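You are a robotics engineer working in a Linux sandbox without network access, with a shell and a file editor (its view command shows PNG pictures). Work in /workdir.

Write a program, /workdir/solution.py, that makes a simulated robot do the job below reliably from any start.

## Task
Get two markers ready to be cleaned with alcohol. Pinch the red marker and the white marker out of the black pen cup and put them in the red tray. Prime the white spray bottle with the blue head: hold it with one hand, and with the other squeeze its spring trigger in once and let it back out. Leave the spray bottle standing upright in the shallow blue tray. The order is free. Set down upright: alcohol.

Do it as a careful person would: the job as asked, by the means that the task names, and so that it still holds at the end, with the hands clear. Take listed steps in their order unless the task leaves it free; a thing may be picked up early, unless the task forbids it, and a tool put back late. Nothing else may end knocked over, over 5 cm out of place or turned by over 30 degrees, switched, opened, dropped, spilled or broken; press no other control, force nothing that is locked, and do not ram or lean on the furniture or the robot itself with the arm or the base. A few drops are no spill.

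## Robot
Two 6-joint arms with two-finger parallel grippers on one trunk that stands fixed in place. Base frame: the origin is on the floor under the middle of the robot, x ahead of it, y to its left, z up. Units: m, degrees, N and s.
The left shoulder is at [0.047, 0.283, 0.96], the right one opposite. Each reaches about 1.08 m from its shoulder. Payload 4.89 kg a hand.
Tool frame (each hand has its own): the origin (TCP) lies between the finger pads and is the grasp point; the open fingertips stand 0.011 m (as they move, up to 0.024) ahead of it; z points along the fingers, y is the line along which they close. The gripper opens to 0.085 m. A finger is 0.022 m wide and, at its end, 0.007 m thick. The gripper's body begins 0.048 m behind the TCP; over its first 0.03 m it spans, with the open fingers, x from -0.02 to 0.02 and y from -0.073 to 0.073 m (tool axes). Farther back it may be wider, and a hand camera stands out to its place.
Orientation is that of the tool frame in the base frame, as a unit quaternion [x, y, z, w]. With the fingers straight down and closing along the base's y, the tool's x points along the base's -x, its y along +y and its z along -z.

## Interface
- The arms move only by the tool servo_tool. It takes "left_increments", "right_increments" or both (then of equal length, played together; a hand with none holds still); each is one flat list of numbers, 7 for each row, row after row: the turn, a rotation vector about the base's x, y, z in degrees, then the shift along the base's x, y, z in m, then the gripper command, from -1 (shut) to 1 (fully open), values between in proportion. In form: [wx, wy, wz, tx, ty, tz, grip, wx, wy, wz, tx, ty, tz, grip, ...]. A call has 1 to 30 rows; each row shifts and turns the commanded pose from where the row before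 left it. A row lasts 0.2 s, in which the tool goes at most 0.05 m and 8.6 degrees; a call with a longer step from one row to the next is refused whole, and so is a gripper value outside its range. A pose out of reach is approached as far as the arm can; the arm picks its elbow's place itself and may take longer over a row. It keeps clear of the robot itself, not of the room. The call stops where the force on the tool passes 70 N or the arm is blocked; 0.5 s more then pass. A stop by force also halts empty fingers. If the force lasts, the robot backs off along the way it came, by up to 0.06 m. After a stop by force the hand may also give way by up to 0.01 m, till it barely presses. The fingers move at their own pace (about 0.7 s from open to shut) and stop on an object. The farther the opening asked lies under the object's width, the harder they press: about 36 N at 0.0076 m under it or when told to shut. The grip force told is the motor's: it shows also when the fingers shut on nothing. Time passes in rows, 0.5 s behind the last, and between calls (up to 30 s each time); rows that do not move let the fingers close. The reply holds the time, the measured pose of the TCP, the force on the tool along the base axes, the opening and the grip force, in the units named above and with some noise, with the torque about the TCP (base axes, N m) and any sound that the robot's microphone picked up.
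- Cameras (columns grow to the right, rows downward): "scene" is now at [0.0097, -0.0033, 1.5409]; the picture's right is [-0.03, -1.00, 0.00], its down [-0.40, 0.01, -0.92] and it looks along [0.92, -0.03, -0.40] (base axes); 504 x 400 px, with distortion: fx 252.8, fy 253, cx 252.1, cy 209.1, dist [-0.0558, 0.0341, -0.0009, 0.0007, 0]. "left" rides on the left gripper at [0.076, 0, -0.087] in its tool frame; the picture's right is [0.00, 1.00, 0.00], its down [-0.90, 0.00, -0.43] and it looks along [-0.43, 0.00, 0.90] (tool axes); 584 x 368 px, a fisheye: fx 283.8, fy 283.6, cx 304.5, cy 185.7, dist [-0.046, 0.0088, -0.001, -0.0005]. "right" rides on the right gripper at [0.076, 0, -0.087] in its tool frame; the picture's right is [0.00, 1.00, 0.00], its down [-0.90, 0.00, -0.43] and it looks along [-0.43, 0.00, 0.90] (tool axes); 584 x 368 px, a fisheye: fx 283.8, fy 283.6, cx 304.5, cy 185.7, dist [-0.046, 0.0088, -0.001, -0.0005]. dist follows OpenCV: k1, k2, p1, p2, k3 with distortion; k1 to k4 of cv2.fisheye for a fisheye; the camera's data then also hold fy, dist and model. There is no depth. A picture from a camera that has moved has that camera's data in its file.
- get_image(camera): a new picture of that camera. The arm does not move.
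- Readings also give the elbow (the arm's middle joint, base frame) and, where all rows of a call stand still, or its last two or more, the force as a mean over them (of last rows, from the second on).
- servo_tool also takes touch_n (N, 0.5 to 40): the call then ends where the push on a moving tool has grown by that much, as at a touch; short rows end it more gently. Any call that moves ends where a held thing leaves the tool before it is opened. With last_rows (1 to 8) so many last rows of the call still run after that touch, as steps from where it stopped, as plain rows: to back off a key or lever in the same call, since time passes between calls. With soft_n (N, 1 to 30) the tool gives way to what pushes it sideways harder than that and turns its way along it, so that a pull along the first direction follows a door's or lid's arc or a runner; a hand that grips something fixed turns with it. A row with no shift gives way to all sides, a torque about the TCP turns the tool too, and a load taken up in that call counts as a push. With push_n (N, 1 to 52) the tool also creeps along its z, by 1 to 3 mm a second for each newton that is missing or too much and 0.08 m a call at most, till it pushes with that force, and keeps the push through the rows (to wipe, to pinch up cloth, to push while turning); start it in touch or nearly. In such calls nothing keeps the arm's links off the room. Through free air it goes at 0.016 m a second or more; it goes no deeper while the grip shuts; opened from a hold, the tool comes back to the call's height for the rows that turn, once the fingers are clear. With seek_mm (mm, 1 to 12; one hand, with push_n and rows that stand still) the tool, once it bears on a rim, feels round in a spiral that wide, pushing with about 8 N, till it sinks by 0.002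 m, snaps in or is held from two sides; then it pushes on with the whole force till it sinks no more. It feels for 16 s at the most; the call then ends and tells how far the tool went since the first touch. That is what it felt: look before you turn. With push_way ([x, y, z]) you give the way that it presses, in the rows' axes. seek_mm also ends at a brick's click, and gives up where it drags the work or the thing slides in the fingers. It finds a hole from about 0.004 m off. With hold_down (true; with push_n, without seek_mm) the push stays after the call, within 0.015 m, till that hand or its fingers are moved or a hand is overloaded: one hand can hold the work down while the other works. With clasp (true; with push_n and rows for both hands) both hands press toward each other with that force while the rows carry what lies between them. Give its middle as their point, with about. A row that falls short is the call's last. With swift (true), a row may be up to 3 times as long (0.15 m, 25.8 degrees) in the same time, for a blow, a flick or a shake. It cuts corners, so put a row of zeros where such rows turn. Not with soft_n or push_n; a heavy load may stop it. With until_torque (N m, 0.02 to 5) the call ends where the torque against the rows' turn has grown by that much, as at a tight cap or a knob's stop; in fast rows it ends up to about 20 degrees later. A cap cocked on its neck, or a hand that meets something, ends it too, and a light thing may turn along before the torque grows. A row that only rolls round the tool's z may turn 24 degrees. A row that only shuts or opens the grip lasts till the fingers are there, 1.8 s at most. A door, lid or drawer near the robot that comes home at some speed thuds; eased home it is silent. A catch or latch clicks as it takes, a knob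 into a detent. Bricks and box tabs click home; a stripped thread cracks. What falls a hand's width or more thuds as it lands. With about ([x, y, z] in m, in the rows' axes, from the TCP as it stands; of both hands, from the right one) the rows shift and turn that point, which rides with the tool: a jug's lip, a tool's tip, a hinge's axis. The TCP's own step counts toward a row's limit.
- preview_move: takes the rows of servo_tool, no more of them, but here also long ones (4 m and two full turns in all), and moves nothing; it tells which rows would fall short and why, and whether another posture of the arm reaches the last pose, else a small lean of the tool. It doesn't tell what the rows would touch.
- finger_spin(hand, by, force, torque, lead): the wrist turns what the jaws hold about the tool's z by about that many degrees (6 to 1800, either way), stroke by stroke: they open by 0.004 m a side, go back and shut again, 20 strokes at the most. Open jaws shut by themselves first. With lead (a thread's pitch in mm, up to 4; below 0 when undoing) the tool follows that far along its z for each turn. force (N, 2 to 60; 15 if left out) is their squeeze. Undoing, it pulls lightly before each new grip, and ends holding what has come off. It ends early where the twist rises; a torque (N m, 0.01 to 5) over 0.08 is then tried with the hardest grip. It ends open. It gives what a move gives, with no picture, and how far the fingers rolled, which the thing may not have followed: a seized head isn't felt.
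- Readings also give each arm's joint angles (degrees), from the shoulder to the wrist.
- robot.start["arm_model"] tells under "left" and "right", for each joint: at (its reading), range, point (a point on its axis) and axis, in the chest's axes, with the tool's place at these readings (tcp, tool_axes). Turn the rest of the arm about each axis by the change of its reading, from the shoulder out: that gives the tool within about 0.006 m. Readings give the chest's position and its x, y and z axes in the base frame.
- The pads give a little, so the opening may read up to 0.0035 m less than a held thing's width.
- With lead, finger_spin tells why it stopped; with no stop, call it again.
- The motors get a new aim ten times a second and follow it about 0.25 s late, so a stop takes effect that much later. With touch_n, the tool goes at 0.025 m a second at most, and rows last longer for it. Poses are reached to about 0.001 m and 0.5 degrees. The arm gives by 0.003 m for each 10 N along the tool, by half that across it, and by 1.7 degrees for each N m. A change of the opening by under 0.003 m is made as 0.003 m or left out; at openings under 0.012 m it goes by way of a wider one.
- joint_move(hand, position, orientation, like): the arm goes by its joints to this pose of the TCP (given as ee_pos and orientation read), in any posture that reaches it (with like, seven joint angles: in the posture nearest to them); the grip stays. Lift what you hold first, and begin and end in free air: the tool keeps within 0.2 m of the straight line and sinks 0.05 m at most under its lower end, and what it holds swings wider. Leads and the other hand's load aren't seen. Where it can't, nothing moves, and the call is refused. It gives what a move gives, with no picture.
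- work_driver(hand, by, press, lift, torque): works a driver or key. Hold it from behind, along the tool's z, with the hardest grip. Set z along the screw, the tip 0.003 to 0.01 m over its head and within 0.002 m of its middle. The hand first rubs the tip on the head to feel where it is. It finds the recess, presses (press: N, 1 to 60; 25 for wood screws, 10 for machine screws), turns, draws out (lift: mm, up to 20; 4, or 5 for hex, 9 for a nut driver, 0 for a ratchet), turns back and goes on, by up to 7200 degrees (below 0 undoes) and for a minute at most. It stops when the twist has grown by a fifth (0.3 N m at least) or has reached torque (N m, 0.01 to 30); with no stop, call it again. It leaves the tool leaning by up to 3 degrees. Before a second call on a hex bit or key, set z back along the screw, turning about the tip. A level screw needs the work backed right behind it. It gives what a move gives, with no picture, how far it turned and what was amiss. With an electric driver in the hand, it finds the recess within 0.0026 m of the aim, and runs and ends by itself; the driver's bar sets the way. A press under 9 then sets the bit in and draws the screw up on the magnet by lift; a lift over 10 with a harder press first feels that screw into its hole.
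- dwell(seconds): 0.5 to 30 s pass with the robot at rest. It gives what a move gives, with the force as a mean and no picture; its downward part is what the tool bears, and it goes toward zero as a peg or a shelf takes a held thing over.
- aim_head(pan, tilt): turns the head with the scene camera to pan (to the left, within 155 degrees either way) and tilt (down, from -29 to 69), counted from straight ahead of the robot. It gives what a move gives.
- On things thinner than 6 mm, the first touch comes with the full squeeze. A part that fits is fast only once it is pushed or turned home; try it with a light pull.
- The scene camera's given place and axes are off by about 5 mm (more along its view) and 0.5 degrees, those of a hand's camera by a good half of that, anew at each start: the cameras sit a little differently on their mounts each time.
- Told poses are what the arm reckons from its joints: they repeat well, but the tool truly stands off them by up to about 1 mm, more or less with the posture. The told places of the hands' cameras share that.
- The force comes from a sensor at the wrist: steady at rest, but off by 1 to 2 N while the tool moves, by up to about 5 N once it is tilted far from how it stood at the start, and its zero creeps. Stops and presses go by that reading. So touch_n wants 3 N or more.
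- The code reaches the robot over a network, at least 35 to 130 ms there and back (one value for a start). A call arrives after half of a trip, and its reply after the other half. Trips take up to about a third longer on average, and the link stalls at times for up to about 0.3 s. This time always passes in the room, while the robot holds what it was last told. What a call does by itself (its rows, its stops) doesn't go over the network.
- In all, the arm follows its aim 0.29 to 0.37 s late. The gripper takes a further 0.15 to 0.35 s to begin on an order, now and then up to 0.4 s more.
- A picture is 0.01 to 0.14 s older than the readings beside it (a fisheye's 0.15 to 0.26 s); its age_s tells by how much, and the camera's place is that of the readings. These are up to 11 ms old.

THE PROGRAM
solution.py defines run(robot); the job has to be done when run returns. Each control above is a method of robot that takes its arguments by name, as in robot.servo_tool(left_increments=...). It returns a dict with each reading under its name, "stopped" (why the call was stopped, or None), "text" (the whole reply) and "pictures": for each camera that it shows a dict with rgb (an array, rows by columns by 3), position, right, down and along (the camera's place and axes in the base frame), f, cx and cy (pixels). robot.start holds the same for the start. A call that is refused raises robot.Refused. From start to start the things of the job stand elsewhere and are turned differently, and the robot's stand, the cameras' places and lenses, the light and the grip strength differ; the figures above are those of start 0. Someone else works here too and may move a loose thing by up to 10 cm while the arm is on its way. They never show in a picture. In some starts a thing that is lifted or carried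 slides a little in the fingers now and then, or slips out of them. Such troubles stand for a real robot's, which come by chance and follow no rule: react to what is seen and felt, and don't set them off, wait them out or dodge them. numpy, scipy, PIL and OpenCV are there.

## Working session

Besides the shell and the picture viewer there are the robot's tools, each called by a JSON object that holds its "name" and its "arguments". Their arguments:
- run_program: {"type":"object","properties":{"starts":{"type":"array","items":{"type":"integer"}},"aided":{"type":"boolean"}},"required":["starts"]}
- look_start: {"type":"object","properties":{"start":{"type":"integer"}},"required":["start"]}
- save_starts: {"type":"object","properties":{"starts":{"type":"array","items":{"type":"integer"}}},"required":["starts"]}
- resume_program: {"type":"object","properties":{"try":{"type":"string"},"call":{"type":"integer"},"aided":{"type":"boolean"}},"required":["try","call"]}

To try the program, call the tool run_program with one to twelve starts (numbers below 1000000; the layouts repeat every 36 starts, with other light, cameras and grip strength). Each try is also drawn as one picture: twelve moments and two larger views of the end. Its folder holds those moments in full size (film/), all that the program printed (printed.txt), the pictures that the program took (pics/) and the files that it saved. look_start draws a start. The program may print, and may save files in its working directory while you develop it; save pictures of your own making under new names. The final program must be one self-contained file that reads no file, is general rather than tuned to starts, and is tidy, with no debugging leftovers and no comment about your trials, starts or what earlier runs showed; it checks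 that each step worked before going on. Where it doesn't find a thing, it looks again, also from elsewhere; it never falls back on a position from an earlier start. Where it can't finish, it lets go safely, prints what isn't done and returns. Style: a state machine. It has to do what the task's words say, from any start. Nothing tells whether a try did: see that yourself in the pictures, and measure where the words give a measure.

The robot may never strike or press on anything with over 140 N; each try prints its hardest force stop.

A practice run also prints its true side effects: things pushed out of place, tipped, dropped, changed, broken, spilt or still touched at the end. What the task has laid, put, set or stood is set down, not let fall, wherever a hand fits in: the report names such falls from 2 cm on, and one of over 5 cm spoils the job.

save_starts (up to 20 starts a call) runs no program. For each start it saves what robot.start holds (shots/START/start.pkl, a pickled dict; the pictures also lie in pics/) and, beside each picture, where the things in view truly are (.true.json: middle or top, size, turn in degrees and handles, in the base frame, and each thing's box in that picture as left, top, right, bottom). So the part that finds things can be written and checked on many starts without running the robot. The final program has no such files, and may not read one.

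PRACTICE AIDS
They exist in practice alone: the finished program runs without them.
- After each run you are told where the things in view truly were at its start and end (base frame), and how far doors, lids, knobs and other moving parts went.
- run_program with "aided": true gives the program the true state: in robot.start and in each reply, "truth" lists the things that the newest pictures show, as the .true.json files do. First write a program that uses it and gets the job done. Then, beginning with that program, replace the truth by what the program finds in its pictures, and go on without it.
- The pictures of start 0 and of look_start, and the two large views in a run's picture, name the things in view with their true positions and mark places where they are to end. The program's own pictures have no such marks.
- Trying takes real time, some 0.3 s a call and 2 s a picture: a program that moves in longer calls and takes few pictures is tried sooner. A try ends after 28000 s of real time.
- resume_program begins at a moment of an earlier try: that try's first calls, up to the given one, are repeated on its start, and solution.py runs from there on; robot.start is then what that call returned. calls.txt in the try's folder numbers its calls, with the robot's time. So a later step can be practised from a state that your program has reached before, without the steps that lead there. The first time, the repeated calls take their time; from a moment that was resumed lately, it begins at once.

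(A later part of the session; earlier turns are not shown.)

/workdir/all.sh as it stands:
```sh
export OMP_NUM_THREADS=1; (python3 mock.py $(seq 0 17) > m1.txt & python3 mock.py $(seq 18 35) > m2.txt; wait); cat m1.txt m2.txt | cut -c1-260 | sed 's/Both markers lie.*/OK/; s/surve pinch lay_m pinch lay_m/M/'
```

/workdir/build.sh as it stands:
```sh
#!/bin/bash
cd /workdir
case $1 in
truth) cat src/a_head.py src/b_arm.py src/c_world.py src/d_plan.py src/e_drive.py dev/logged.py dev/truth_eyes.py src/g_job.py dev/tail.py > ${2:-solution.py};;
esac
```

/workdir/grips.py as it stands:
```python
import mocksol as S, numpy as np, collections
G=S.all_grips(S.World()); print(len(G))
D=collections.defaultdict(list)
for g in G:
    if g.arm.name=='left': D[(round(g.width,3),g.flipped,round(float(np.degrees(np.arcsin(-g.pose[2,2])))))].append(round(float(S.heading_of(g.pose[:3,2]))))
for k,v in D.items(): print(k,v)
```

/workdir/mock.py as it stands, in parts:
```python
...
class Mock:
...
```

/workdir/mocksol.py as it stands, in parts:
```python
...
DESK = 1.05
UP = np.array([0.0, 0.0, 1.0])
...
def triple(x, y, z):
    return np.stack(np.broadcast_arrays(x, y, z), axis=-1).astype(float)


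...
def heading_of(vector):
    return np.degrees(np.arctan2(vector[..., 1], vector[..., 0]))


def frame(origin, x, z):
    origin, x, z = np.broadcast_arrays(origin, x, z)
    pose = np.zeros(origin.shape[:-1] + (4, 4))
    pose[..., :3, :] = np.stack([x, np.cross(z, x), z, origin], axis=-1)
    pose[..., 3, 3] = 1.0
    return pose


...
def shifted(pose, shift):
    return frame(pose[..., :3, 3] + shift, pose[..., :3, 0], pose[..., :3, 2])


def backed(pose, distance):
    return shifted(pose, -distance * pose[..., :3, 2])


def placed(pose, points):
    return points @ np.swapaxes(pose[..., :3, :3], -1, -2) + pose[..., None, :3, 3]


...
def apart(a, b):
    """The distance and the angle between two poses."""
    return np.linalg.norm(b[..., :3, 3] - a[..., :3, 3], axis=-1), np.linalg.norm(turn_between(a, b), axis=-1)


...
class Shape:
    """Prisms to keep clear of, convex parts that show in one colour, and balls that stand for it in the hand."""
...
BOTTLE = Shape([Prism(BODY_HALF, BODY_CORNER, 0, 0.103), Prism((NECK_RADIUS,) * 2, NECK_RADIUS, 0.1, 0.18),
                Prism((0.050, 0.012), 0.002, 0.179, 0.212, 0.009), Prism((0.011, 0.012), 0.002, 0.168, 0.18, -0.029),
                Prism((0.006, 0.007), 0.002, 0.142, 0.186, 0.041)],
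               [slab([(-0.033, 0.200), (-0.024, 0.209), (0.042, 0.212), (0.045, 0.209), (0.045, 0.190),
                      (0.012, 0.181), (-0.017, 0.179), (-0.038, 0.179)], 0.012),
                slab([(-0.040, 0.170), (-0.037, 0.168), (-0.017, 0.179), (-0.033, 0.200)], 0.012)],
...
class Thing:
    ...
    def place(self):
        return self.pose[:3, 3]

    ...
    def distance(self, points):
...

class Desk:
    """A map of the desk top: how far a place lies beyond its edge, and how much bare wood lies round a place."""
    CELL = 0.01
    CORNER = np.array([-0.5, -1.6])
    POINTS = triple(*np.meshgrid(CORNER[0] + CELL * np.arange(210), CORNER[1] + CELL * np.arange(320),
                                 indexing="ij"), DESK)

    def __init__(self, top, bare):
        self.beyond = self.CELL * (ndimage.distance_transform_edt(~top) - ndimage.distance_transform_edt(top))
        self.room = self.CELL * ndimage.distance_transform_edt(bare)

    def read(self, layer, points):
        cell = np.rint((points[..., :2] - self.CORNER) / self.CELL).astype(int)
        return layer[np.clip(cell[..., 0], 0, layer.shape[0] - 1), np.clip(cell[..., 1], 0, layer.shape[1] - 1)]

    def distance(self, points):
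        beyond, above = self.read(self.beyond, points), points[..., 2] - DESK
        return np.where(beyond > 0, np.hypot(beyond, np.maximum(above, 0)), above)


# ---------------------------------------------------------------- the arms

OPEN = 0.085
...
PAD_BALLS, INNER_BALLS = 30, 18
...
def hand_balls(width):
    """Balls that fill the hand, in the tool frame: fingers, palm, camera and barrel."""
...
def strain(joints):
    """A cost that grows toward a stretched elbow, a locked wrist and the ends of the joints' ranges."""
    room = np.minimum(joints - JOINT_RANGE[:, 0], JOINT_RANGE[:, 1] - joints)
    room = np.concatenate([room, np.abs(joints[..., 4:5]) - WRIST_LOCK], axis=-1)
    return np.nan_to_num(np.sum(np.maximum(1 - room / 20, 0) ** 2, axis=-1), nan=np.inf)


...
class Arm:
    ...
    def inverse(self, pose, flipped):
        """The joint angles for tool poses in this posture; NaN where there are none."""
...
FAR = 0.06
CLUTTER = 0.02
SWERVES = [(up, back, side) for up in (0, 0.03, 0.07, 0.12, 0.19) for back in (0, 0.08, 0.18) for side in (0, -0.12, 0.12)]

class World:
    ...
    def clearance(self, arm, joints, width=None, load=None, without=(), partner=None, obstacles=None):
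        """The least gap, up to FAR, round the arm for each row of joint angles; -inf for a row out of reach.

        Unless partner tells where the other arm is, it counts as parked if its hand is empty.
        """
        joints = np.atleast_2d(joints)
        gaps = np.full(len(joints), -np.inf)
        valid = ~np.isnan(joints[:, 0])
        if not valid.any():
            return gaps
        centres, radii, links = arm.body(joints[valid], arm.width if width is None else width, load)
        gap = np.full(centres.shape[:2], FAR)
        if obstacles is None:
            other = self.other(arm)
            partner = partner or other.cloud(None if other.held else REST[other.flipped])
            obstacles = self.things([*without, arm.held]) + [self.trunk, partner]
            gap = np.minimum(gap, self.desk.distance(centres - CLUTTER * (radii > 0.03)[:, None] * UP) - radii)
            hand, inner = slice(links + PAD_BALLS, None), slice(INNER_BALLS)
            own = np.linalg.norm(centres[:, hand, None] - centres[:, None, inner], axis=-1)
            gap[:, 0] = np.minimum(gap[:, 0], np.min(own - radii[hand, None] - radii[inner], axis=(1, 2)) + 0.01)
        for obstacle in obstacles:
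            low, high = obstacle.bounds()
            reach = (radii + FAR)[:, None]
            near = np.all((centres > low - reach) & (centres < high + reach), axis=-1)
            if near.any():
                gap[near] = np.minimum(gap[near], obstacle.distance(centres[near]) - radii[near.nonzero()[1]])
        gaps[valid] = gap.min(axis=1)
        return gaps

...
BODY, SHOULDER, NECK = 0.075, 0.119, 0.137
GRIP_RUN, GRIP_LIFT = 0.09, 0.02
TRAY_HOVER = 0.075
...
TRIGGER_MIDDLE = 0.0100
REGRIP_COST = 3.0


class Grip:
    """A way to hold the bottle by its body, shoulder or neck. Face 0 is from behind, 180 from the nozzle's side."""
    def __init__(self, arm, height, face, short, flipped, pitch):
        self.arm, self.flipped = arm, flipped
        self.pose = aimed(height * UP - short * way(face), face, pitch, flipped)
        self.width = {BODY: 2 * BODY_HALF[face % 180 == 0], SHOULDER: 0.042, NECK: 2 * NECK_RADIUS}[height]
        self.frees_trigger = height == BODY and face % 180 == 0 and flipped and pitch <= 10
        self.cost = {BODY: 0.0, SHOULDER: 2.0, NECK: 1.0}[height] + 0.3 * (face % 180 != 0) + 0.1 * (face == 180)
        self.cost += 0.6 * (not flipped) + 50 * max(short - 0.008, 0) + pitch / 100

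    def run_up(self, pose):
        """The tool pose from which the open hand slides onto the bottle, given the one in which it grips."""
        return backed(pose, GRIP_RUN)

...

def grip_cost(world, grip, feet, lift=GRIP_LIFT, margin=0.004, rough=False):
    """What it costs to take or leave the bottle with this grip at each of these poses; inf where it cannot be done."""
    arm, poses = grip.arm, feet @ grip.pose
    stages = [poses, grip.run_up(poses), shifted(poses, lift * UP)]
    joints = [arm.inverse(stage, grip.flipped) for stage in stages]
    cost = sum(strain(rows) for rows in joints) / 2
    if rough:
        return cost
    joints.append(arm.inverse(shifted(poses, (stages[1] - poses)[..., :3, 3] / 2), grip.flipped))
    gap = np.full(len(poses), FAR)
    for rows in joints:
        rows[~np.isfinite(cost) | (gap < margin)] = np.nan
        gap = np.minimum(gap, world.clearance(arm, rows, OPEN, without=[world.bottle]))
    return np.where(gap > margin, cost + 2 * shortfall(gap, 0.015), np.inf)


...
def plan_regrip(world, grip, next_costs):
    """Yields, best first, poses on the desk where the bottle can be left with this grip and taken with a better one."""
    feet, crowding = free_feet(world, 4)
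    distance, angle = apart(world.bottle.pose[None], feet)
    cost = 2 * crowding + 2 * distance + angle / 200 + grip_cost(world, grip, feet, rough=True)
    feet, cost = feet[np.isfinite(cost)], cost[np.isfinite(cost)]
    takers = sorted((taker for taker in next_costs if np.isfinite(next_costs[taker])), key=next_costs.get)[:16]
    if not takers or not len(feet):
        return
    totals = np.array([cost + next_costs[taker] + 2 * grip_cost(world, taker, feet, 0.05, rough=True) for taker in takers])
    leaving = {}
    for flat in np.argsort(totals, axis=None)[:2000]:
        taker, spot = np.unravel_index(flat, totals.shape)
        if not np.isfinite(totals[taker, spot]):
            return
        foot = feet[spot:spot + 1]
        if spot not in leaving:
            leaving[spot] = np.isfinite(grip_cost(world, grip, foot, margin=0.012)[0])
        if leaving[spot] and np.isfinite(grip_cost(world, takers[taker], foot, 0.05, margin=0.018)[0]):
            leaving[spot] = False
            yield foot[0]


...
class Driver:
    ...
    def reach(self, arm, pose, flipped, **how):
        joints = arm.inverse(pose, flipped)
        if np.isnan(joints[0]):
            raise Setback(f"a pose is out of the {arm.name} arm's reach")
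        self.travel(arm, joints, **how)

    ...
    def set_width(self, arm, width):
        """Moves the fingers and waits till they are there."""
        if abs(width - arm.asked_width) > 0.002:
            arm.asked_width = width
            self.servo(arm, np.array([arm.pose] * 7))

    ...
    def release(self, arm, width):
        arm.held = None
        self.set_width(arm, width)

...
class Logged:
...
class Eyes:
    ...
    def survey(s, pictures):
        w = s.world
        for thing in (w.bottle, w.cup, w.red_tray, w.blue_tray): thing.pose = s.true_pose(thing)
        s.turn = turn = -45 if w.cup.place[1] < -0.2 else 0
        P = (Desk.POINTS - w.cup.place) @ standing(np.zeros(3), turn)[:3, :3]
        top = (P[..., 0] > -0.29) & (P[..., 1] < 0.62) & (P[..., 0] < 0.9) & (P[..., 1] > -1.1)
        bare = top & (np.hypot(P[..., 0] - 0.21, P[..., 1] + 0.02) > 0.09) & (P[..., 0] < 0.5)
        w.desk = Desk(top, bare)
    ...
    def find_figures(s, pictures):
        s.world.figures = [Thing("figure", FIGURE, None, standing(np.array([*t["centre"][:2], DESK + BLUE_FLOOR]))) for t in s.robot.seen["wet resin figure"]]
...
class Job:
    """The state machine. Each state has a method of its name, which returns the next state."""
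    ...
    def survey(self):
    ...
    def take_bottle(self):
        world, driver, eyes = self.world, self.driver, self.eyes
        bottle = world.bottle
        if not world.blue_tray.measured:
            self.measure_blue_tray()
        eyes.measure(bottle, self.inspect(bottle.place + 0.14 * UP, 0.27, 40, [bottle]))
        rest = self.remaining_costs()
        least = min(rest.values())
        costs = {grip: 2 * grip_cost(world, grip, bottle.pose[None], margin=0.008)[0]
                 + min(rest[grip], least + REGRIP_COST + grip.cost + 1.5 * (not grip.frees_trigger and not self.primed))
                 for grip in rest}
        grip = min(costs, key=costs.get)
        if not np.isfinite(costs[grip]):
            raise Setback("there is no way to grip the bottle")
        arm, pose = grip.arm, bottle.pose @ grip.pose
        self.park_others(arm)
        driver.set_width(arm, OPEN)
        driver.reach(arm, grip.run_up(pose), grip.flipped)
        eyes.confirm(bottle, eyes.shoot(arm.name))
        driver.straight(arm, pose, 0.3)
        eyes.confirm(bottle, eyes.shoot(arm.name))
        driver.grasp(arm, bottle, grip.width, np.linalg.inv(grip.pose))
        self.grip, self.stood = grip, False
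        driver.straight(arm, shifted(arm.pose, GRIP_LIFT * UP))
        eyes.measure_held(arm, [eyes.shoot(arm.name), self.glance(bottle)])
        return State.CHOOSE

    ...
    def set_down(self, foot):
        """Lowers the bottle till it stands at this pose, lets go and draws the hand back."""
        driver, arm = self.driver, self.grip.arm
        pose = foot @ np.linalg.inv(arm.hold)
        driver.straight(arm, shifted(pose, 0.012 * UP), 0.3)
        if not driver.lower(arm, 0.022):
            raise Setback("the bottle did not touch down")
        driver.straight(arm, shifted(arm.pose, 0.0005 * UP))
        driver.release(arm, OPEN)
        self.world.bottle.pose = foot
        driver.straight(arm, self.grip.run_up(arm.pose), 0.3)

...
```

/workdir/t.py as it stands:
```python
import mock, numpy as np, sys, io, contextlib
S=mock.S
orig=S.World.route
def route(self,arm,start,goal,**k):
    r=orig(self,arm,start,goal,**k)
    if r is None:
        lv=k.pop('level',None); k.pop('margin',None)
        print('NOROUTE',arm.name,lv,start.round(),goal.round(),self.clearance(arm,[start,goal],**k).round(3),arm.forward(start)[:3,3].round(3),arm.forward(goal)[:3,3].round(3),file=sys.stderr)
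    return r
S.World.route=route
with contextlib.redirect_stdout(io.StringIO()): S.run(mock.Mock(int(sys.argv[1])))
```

View /workdir/v/a.png

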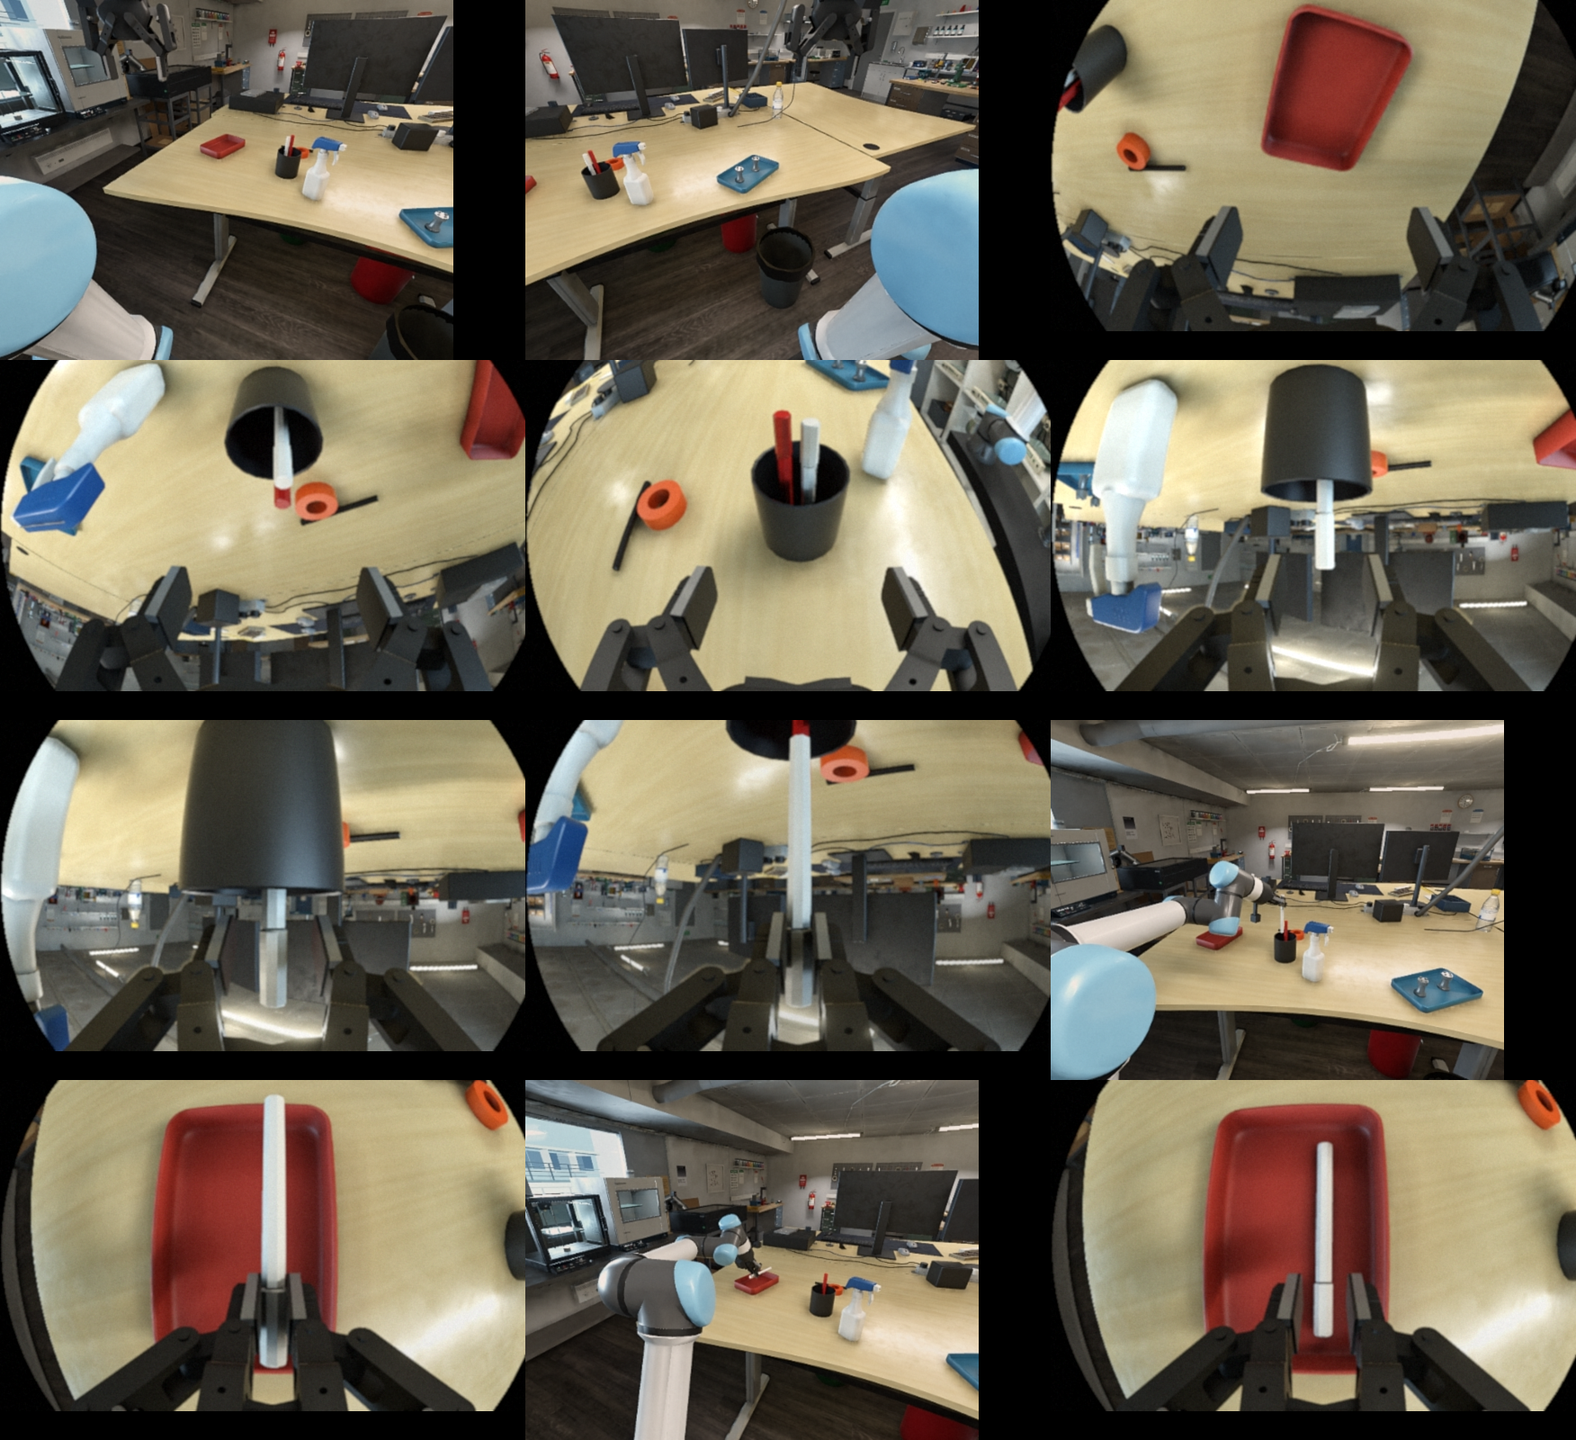

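View /workdir/v/c.png

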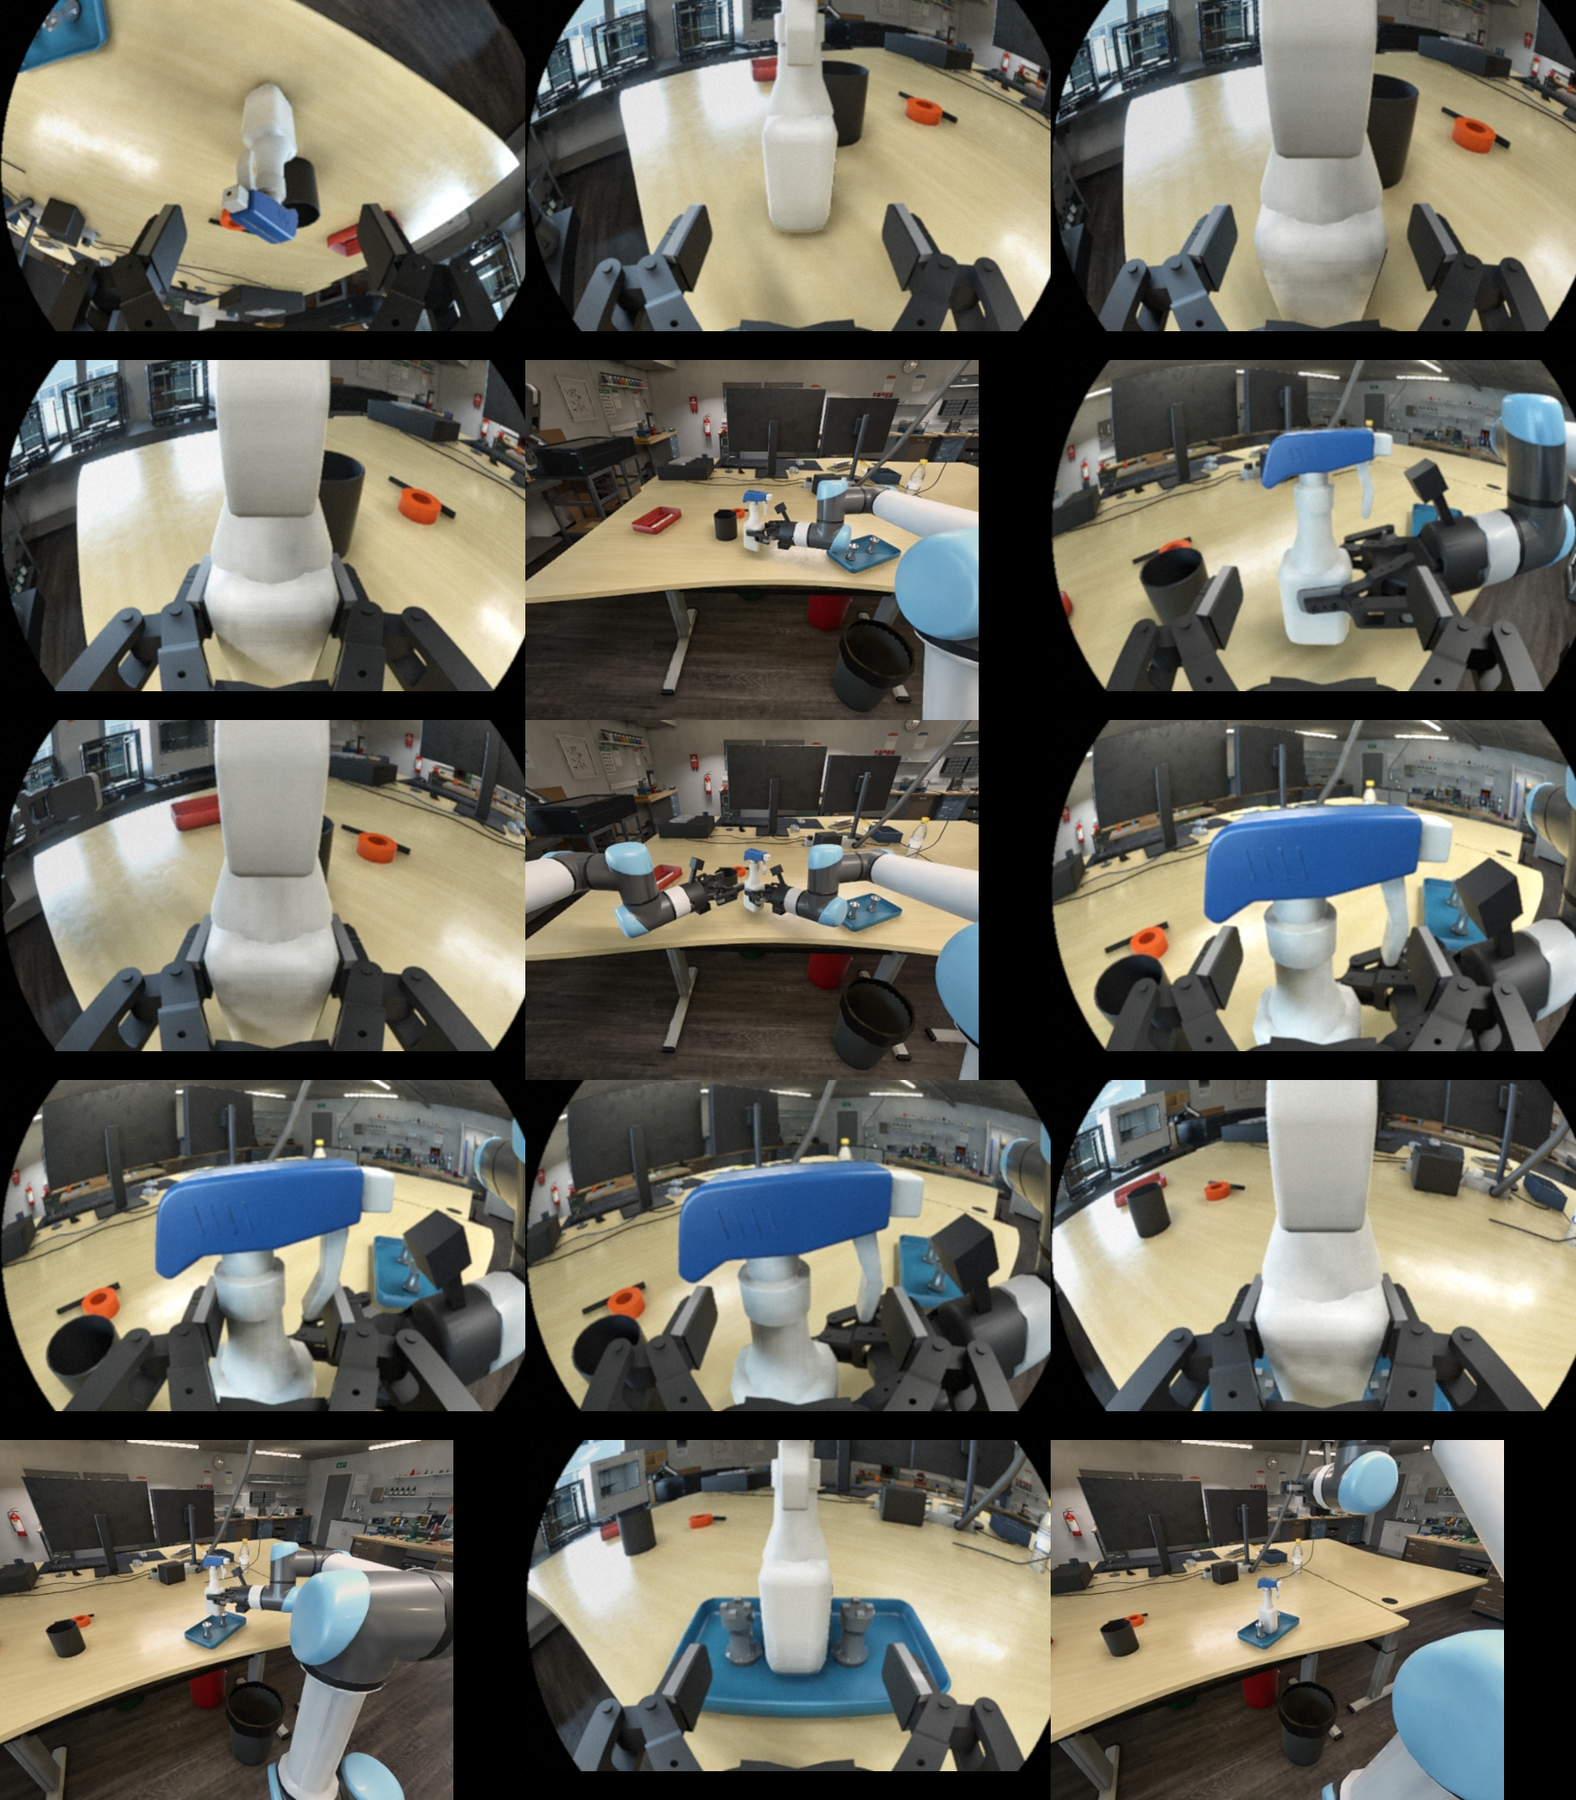

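```bash
cd /workdir && cat > t3.py <<'EOF'
import mock, numpy as np, sys, io, contextlib
S=mock.S
for n in map(int,sys.argv[1:]):
    m=mock.Mock(n); job=S.Job(S.Logged(m)); w=job.world
    with contextlib.redirect_stdout(io.StringIO()): job.survey()
    for k in w.markers: k.pose=S.frame(w.red_tray.place+[0,0,0.011],S.UP,np.array([1.,0,0]))
    job.eyes.find_figures([])
    print(n,'bottle',w.bottle.place.round(3),S.heading_of(w.bottle.pose[:3,0]).round(),'cup',w.cup.place.round(3),'red',w.red_tray.place.round(3))
    rows=[]
    for g in job.grips:
        c=S.grip_cost(w,g,w.bottle.pose[None],rough=True)[0]
        if np.isfinite(c):
            pose=w.bottle.pose@g.pose
            J=[g.arm.inverse(p,g.flipped) for p in (pose,g.run_up(pose),S.backed(pose,0.045),S.shifted(pose,0.02*S.UP))]
            gap=w.clearance(g.arm,np.array(J),S.OPEN,without=[w.bottle])
            rows.append((-gap.min(),g.arm.name,g.width,g.flipped,round(float(S.heading_of(g.pose[:3,2]))),round(float(np.degrees(np.arcsin(-g.pose[2,2])))),round(c,2),gap.round(3).tolist()))
    for r in sorted(rows)[:14]: print('  ',r[1:])
EOF
python3 t3.py 4 5 12
```

```text
4 bottle [0.971 0.196 1.05 ] 98.0 cup [0.86 0.18 1.05] red [0.796 0.39  1.05 ]
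   ('left', 0.042, True, -150, 0, np.float64(0.73), [0.004, 0.021, 0.007, 0.024])
   ('left', 0.042, True, -135, 0, np.float64(0.0), [0.004, 0.011, 0.005, 0.024])
   ('left', 0.042, True, -90, 8, np.float64(0.06), [0.001, 0.024, 0.01, 0.02])
   ('left', 0.042, True, -105, 8, np.float64(0.0), [-0.002, 0.022, 0.015, 0.018])
   ('left', 0.066, False, -90, 28, np.float64(0.0), [-0.008, 0.012, -0.004, -0.006])
   ('left', 0.066, False, -90, 38, np.float64(0.0), [-0.008, 0.025, -0.005, -0.008])
   ('left', 0.042, True, -120, 0, np.float64(0.0), [-0.009, 0.004, 0.004, 0.007])
   ('left', 0.066, False, -90, 28, np.float64(0.0), [-0.016, 0.01, 0.006, -0.016])
   ('left', 0.066, False, -90, 38, np.float64(0.0), [-0.018, 0.023, 0.004, -0.018])
   ('left', 0.042, True, -90, 0, np.float64(0.0), [-0.019, 0.007, -0.008, 0.001])
   ('left', 0.042, True, -75, 0, np.float64(0.32), [-0.02, 0.004, -0.001, -0.0])
   ('left', 0.042, True, -105, 0, np.float64(0.0), [-0.02, 0.005, -0.001, -0.0])
   ('left', 0.066, True, -90, 10, np.float64(0.0), [-0.034, -0.003, -0.016, -0.02])
   ('left', 0.066, True, -90, 0, np.float64(0.0), [-0.036, -0.003, -0.021, -0.036])
5 bottle [0.999 0.047 1.05 ] -179.0 cup [0.76 0.18 1.05] red [0.736 0.387 1.05 ]
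   ('left', 0.05, False, 180, 38, np.float64(0.0), [0.005, 0.06, 0.033, 0.023])
   ('left', 0.05, False, 180, 38, np.float64(0.04), [0.005, 0.06, 0.034, 0.022])
   ('right', 0.05, False, 180, 28, np.float64(0.64), [0.01, 0.06, 0.039, 0.005])
   ('left', 0.05, False, 180, 28, np.float64(0.0), [-0.035, 0.008, -0.019, -0.019])
   ('left', 0.05, False, 180, 28, np.float64(0.0), [-0.037, 0.004, -0.019, -0.02])
12 bottle [ 0.42  -0.471  1.05 ] 92.0 cup [ 0.665 -0.41   1.05 ] red [ 0.95  -0.233  1.05 ]
   ('right', 0.042, True, -135, 0, np.float64(0.41), [0.055, 0.06, 0.057, 0.057])
   ('right', 0.05, False, 180, 38, np.float64(0.16), [0.05, 0.06, 0.06, 0.06])
   ('right', 0.05, False, 180, 38, np.float64(0.16), [0.05, 0.06, 0.06, 0.06])
   ('right', 0.05, False, 0, 38, np.float64(0.15), [0.05, 0.043, 0.058, 0.06])
   ('right', 0.05, False, 0, 38, np.float64(0.17), [0.05, 0.043, 0.058, 0.06])
   ('right', 0.03, False, 0, 32, np.float64(0.36), [0.06, 0.037, 0.058, 0.06])
   ('right', 0.05, False, 180, 28, np.float64(0.93), [0.027, 0.06, 0.049, 0.047])
   ('right', 0.05, False, 0, 28, np.float64(0.56), [0.027, 0.029, 0.043, 0.047])
   ('right', 0.05, False, 0, 28, np.float64(0.6), [0.027, 0.029, 0.043, 0.047])
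   ('right', 0.05, False, 180, 28, np.float64(0.89), [0.027, 0.06, 0.049, 0.047])
   ('right', 0.066, False, 90, 38, np.float64(1.04), [0.05, 0.016, 0.022, 0.052])
   ('right', 0.066, False, 90, 38, np.float64(1.07), [0.043, 0.013, 0.014, 0.043])
   ('right', 0.03, True, 0, 24, np.float64(0.8), [0.022, 0.001, 0.008, 0.022])
   ('right', 0.03, True, 15, 24, np.float64(1.3), [0.017, -0.004, 0.01, 0.018])
```

```bash
cd /workdir && python3 - <<'EOF'
import re
p='src/d_plan.py'; s=open(p).read()
old=s[s.index('    def run_up(self, pose):'):s.index('def grip_cost(')]
new='''        self.opening = next((opening for opening in (OPEN, NARROW) if opening > self.width and self.fits(opening)), None)

    def fits(self, opening):
        """Whether the hand comes in this far open and shuts without meeting the trigger or the head."""
        bottle, top = (Thing("", Shape(prisms), None, np.eye(4)) for prisms in (BOTTLE.prisms, BOTTLE.prisms[2:]))
        stages = [(backed(self.pose, back), opening) for back in (0, 0.02, 0.04)]
        for pose, width in stages + [(self.pose, (opening + self.width) / 2), (self.pose, self.width)]:
            hand = hand_balls(width)
            centres = placed(pose, hand[:, :3])
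            if min(np.min((bottle.distance(centres) - hand[:, 3])[PAD_BALLS:]) + 0.003,
                   np.min(top.distance(centres) - hand[:, 3])) < 0.003:
                return False
        return True


def all_grips(world):
    body = itertools.product([BODY], (0, 180, 90, -90), (0.008, 0.018),
                             [(True, 0), (True, 10), (True, 18), (False, 28), (False, 38)])
    neck = itertools.product([NECK], range(0, 360, 15), [0.006, 0.012],
                             [(True, 0), (True, 12), (True, 24), (False, 14), (False, 24), (False, 32)])
    shoulder = itertools.product([SHOULDER], range(75, 286, 15), [0.011], [(True, 0), (True, 8), (False, 16)])
    grips = [Grip(arm, *kind, *style) for *kind, style in [*body, *neck, *shoulder] for arm in world.arms]
    return [grip for grip in grips if grip.opening]


'''
s=s.replace(old,new).replace('''+ pitch / 100

        self.opening''','''+ pitch / 100
        self.opening''')
s=s.replace('GRIP_RUN, GRIP_LIFT = 0.09, 0.02','GRIP_RUN, GRIP_LIFT, NARROW = 0.09, 0.02, 0.043')
s=s.replace('grip.run_up(poses)','backed(poses, GRIP_RUN)').replace('world.clearance(arm, rows, OPEN, without','world.clearance(arm, rows, grip.opening, without')
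s=s.replace('''    cost = 2 * crowding + 2 * distance + angle / 200 + grip_cost(world, grip, feet, rough=True)
''','''    change = np.abs(grip.arm.inverse(feet @ grip.pose, grip.flipped) - grip.arm.joints).max(axis=1)
    cost = 2 * crowding + 2 * distance + (change / 90) ** 2 + grip_cost(world, grip, feet, rough=True)
''').replace('''    distance, angle = apart(world.bottle.pose[None], feet)
    change''','''    distance = apart(world.bottle.pose[None], feet)[0]
    change''')
open(p,'w').write(s)
p='src/g_job.py'; s=open(p).read()
s=s.replace('driver.set_width(arm, OPEN)\n        driver.reach(arm, grip.run_up(pose)','driver.set_width(arm, grip.opening)\n        driver.reach(arm, backed(pose, GRIP_RUN)')
s=s.replace('driver.release(arm, OPEN)','driver.release(arm, self.grip.opening)').replace('self.grip.run_up(arm.pose)','backed(arm.pose, GRIP_RUN)')
open(p,'w').write(s)
EOF
sed -i 's/g.run_up(pose)/S.backed(pose,0.09)/; s/np.array(J),S.OPEN/np.array(J),g.opening/' t3.py; sed -i 's/D\[(round(g.width,3),/D[(round(g.width,3),g.opening,/' grips.py
./build.sh truth mocksol.py && python3 grips.py && python3 t3.py 4 5 | head -40
```

```text
404
(0.05, 0.085, True, 0) [0, 0, 180, 180]
(0.05, 0.085, True, 10) [0, 0, 180, 180]
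(0.05, 0.085, True, 18) [0, 0, 180]
(0.05, 0.085, False, 28) [0, 0, 180, 180]
(0.05, 0.085, False, 38) [0, 0, 180, 180]
(0.066, 0.085, True, 0) [90, 90, -90, -90]
(0.066, 0.085, True, 10) [90, 90, -90, -90]
(0.066, 0.085, True, 18) [90, 90, -90, -90]
(0.066, 0.085, False, 28) [90, 90, -90, -90]
(0.066, 0.085, False, 38) [90, 90, -90, -90]
(0.03, 0.085, True, 0) [0, 0, 15, 15, 30, 30, 45, 45, 60, 180, 180, -60, -45, -45, -30, -30, -15, -15]
(0.03, 0.085, True, 12) [0, 0, 15, 15, 30, 30, 45, 45, 60, 165, 180, 180, -165, -60, -45, -45, -30, -30, -15, -15]
(0.03, 0.085, True, 24) [0, 0, 15, 15, 30, 45, 45, 60, -60, -45, -45, -30, -15, -15]
(0.03, 0.085, False, 14) [0, 0, 15, 15, 30, 30, 45, 45, 60, 165, 180, 180, -165, -60, -45, -45, -30, -30, -15, -15]
(0.03, 0.085, False, 24) [0, 0, 15, 15, 30, 45, 45, 60, -60, -45, -45, -30, -15, -15]
(0.03, 0.085, False, 32) [0, 0, 15, -15]
(0.03, 0.043, True, 0) [75, 75, 90, 90, 105, -105, -90, -90, -75, -75]
(0.03, 0.043, True, 12) [75, 75, 90, 90, -90, -90, -75, -75]
(0.03, 0.043, False, 14) [75, 75, 90, 90, -90, -90, -75, -75]
(0.03, 0.043, True, 24) [75, 90, 90, -90, -90, -75]
(0.03, 0.043, False, 24) [75, 90, 90, -90, -90, -75]
(0.03, 0.043, False, 32) [90, -90]
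(0.042, 0.085, True, 0) [75, 90, 105, 120, 135, 150, 165, 180, -165, -150, -135, -120, -105, -90, -75]
(0.042, 0.085, True, 8) [75, 90, 105, 165, 180, -165, -105, -90, -75]
(0.042, 0.085, False, 16) [75, 90, 105, 165, 180, -165, -105, -90, -75]
4 bottle [0.971 0.196 1.05 ] 98.0 cup [0.86 0.18 1.05] red [0.796 0.39  1.05 ]
   ('left', 0.03, False, -165, 14, np.float64(0.72), [0.032, 0.046, 0.035, 0.051])
   ('left', 0.042, False, -165, 16, np.float64(0.57), [0.016, 0.035, 0.023, 0.035])
   ('left', 0.03, False, -90, 32, np.float64(0.0), [0.006, 0.06, 0.032, 0.025])
   ('left', 0.042, True, -150, 0, np.float64(0.73), [0.004, 0.021, 0.007, 0.024])
   ('left', 0.042, True, -135, 0, np.float64(0.0), [0.004, 0.011, 0.005, 0.024])
   ('left', 0.03, False, -60, 24, np.float64(0.11), [0.003, 0.06, 0.038, 0.014])
   ('left', 0.042, True, -90, 8, np.float64(0.06), [0.001, 0.024, 0.01, 0.02])
   ('left', 0.03, False, -90, 24, np.float64(0.0), [-0.0, 0.05, 0.008, 0.012])
   ('left', 0.03, True, -90, 0, np.float64(0.0), [-0.001, 0.022, 0.006, 0.019])
   ('left', 0.03, True, -90, 0, np.float64(0.0), [-0.002, 0.022, 0.003, 0.018])
   ('left', 0.03, True, -105, 0, np.float64(0.0), [-0.002, 0.022, 0.012, 0.018])
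   ('left', 0.042, True, -105, 8, np.float64(0.0), [-0.002, 0.022, 0.015, 0.018])
   ('left', 0.042, False, -90, 16, np.float64(0.0), [-0.001, 0.029, -0.006, -0.001])
   ('left', 0.03, False, -90, 24, np.float64(0.0), [-0.006, 0.055, 0.012, 0.009])
5 bottle [0.999 0.047 1.05 ] -179.0 cup [0.76 0.18 1.05] red [0.736 0.387 1.05 ]
   ('right', 0.03, False, -165, 14, np.float64(0.2), [0.012, 0.034, 0.023, 0.026])
   ('left', 0.05, False, 180, 38, np.float64(0.0), [0.005, 0.06, 0.033, 0.023])
   ('left', 0.05, False, 180, 38, np.float64(0.04), [0.005, 0.06, 0.034, 0.022])
   ('right', 0.05, False, 180, 28, np.float64(0.64), [0.01, 0.06, 0.039, 0.005])
   ('right', 0.042, False, -165, 16, np.float64(0.03), [0.003, 0.028, 0.016, 0.023])
   ('left', 0.03, False, 180, 14, np.float64(0.0), [-0.032, -0.017, -0.032, -0.019])
   ('left', 0.03, False, 180, 14, np.float64(0.0), [-0.035, -0.013, -0.032, -0.019])
   ('left', 0.042, False, -165, 16, np.float64(0.49), [-0.035, 0.003, -0.025, -0.03])
   ('left', 0.05, False, 180, 28, np.float64(0.0), [-0.035, 0.008, -0.019, -0.019])
   ('left', 0.05, False, 180, 28, np.float64(0.0), [-0.037, 0.004, -0.019, -0.02])
   ('left', 0.042, False, 180, 16, np.float64(0.0), [-0.038, -0.018, -0.039, -0.026])
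   ('left', 0.03, False, 165, 14, np.float64(0.0), [-0.043, 0.003, -0.033, -0.023])
   ('left', 0.042, False, 165, 16, np.float64(0.0), [-0.045, 0.005, -0.038, -0.032])
```

```bash
cd /workdir && python3 - <<'EOF'
p='src/a_head.py'; s=open(p).read()
old=s[s.index('class Desk:'):]
new='''class Desk:
    """A map of the desk: its edge, the bare wood, and the rest of its top, where low clutter may lie."""
    CELL, CLUTTER = 0.01, 0.025
    CORNER = np.array([-0.5, -1.6])
    POINTS = triple(*np.meshgrid(CORNER[0] + CELL * np.arange(210), CORNER[1] + CELL * np.arange(320),
                                 indexing="ij"), DESK)

    def __init__(self, top, bare):
        self.beyond = self.CELL * (ndimage.distance_transform_edt(~top) - ndimage.distance_transform_edt(top))
        self.room = self.CELL * ndimage.distance_transform_edt(bare)
        self.clutter = self.CLUTTER * ndimage.binary_dilation(~bare & (self.beyond < -0.02), iterations=4)

    def read(self, layer, points):
        cell = np.rint((points[..., :2] - self.CORNER) / self.CELL).astype(int)
        return layer[np.clip(cell[..., 0], 0, layer.shape[0] - 1), np.clip(cell[..., 1], 0, layer.shape[1] - 1)]

    def distance(self, points, wary=False):
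        beyond, above = self.read(self.beyond, points), points[..., 2] - DESK - wary * self.read(self.clutter, points)
        return np.where(beyond > 0, np.hypot(beyond, np.maximum(above, 0)), above)


'''
s=s.replace(old,new); open(p,'w').write(s)
p='src/c_world.py'; s=open(p).read()
s=s.replace('CLUTTER = 0.02\n','').replace('self.desk.distance(centres - CLUTTER * (radii > 0.03)[:, None] * UP) - radii','self.desk.distance(centres, wary=radii > 0.015) - radii - 0.01 * (radii > 0.045)')
open(p,'w').write(s)
p='src/g_job.py'; s=open(p).read()
s=s.replace('bottle.pose[None], margin=0.008)','bottle.pose[None])'); open(p,'w').write(s)
EOF
./build.sh truth mocksol.py && time bash all.sh
```

```text
0 7s robot 229s M take_ prime stand check ['OK
1 7s robot 234s M take_ prime stand check ['OK
2 9s robot 263s M take_ regri take_ prime stand check ['OK
3 15s robot 250s M take_ prime stand regri take_ stand check ['OK
4 8s robot 297s M take_ regri take_ prime stand check ['OK
5 16s robot 317s M take_ regri take_ prime stand regri take_ stand check ['OK
6 21s robot 304s M take_ regri take_ prime stand regri take_ stand check ['OK
7 9s robot 294s M take_ regri take_ prime stand check ['OK
8 7s robot 218s M take_ prime stand check ['OK
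9 25s robot 241s M take_ prime stand regri take_ stand recov stand recov stand recov stand recov ['SETBACK there is no way to carry the bottle', 'STAND_BOTTLE: there is no way to carry the bottle', 'SETBACK there is no way to carry 
10 7s robot 226s M take_ prime stand check ['OK
11 10s robot 270s M take_ regri take_ prime stand check ['OK
12 17s robot 353s M take_ regri take_ prime stand regri take_ stand check ['OK
13 11s robot 280s M take_ regri take_ prime stand check ['OK
14 7s robot 220s M take_ prime stand check ['OK
15 14s robot 270s M take_ prime stand regri take_ stand check ['OK
16 15s robot 281s M take_ prime stand regri take_ stand check ['OK
17 7s robot 221s M take_ prime stand check ['OK
18 28s robot 221s M take_ prime stand regri take_ stand recov stand recov stand recov stand recov ['SETBACK there is no way to carry the bottle', 'STAND_BOTTLE: there is no way to carry the bottle', 'SETBACK there is no way to carry
19 8s robot 261s M take_ regri take_ prime stand check ['OK
20 9s robot 257s M take_ regri take_ prime stand check ['OK
21 9s robot 264s M take_ regri take_ prime stand check ['OK
22 7s robot 224s M take_ prime stand check ['OK
23 12s robot 261s M take_ regri take_ prime stand check ['OK
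24 9s robot 219s M take_ prime stand check ['OK
25 11s robot 246s M take_ regri take_ prime stand check ['OK
26 9s robot 251s M take_ regri take_ prime stand check ['OK
27 11s robot 277s M take_ regri take_ prime stand check ['OK
28 9s robot 257s M take_ regri take_ prime stand check ['OK
29 14s robot 281s M take_ prime stand regri take_ stand check ['OK
30 9s robot 246s M take_ regri take_ prime stand check ['OK
31 7s robot 220s M take_ prime stand check ['OK
32 7s robot 214s M take_ prime stand check ['OK
33 9s robot 254s M take_ regri take_ prime stand check ['OK
34 14s robot 258s M take_ prime stand regri take_ stand check ['OK
35 10s robot 254s M take_ regri take_ prime stand check ['OK
real	3m33.348s
user	6m41.981s
sys	0m0.708s
```

```bash
cd /workdir && python3 t.py 9 2>&1 | head -3; python3 t.py 18 2>&1 | head -3
```

```text
NOROUTE right True [ 16.  13.  86. -11. -62. -10.] [ -36.   53.   38.  226.  -26. -138.] [0.019 0.027] [ 0.614 -0.005  1.145] [ 0.74  -0.481  1.204]
NOROUTE right True [ 16.  13.  86. -11. -62. -10.] [ -36.   53.   38.  226.  -26. -138.] [0.019 0.027] [ 0.614 -0.005  1.145] [ 0.74  -0.481  1.204]
NOROUTE right True [ 16.  13.  86. -11. -62. -10.] [ -36.   53.   38.  226.  -26. -138.] [0.019 0.027] [ 0.614 -0.005  1.145] [ 0.74  -0.481  1.204]
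NOROUTE right True [   1.   57.   38.  239.  -22. -128.] [  21.   12.   79.  -24. -132.   17.] [0.019 0.027] [ 0.662 -0.047  1.145] [ 0.629 -0.231  1.204]
NOROUTE right True [   1.   57.   38.  239.  -22. -128.] [  21.   12.   79.  -24. -132.   17.] [0.019 0.027] [ 0.662 -0.047  1.145] [ 0.629 -0.231  1.204]
NOROUTE right True [   1.   57.   38.  239.  -22. -128.] [  21.   12.   79.  -24. -132.   17.] [0.019 0.027] [ 0.662 -0.047  1.145] [ 0.629 -0.231  1.204]
```

```bash
cd /workdir && python3 - <<'EOF'
p='src/d_plan.py'; s=open(p).read()
s=s.replace('''    cost = sum(strain(rows) for rows in joints) / 2
    if rough:''','''    cost = np.where(np.abs(joints[0][:, 5]) < LEVEL_ROLL, sum(strain(rows) for rows in joints) / 2, np.inf)
    if rough:''').replace('REGRIP_COST = 3.0\n','REGRIP_COST = 3.0\nLEVEL_ROLL = 100.0  # A hand rolled farther points back at the robot and cannot carry a load level from there.\n')
open(p,'w').write(s)
EOF
./build.sh truth mocksol.py && time bash all.sh | grep -v "M take_ prime stand check"
```

```text
2 9s robot 263s M take_ regri take_ prime stand check ['OK
3 15s robot 250s M take_ prime stand regri take_ stand check ['OK
4 9s robot 297s M take_ regri take_ prime stand check ['OK
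5 15s robot 317s M take_ regri take_ prime stand regri take_ stand check ['OK
6 19s robot 304s M take_ regri take_ prime stand regri take_ stand check ['OK
7 9s robot 294s M take_ regri take_ prime stand check ['OK
9 16s robot 263s M take_ prime stand regri take_ stand check ['OK
11 10s robot 270s M take_ regri take_ prime stand check ['OK
12 16s robot 363s M take_ regri take_ prime stand regri take_ stand check ['OK
13 10s robot 280s M take_ regri take_ prime stand check ['OK
15 14s robot 268s M take_ prime stand regri take_ stand check ['OK
16 13s robot 281s M take_ prime stand regri take_ stand check ['OK
18 18s robot 260s M take_ prime stand regri take_ stand check ['OK
19 8s robot 261s M take_ regri take_ prime stand check ['OK
20 9s robot 257s M take_ regri take_ prime stand check ['OK
21 9s robot 264s M take_ regri take_ prime stand check ['OK
23 11s robot 261s M take_ regri take_ prime stand check ['OK
25 9s robot 246s M take_ regri take_ prime stand check ['OK
26 8s robot 251s M take_ regri take_ prime stand check ['OK
27 11s robot 277s M take_ regri take_ prime stand check ['OK
28 9s robot 257s M take_ regri take_ prime stand check ['OK
29 15s robot 281s M take_ prime stand regri take_ stand check ['OK
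30 8s robot 246s M take_ regri take_ prime stand check ['OK
33 8s robot 254s M take_ regri take_ prime stand check ['OK
34 13s robot 258s M take_ prime stand regri take_ stand check ['OK
35 9s robot 254s M take_ regri take_ prime stand check ['OK
real	3m18.402s
user	6m10.320s
sys	0m0.667s
```

```bash
cd /workdir && ./build.sh truth && echo built
```

```text
built
```

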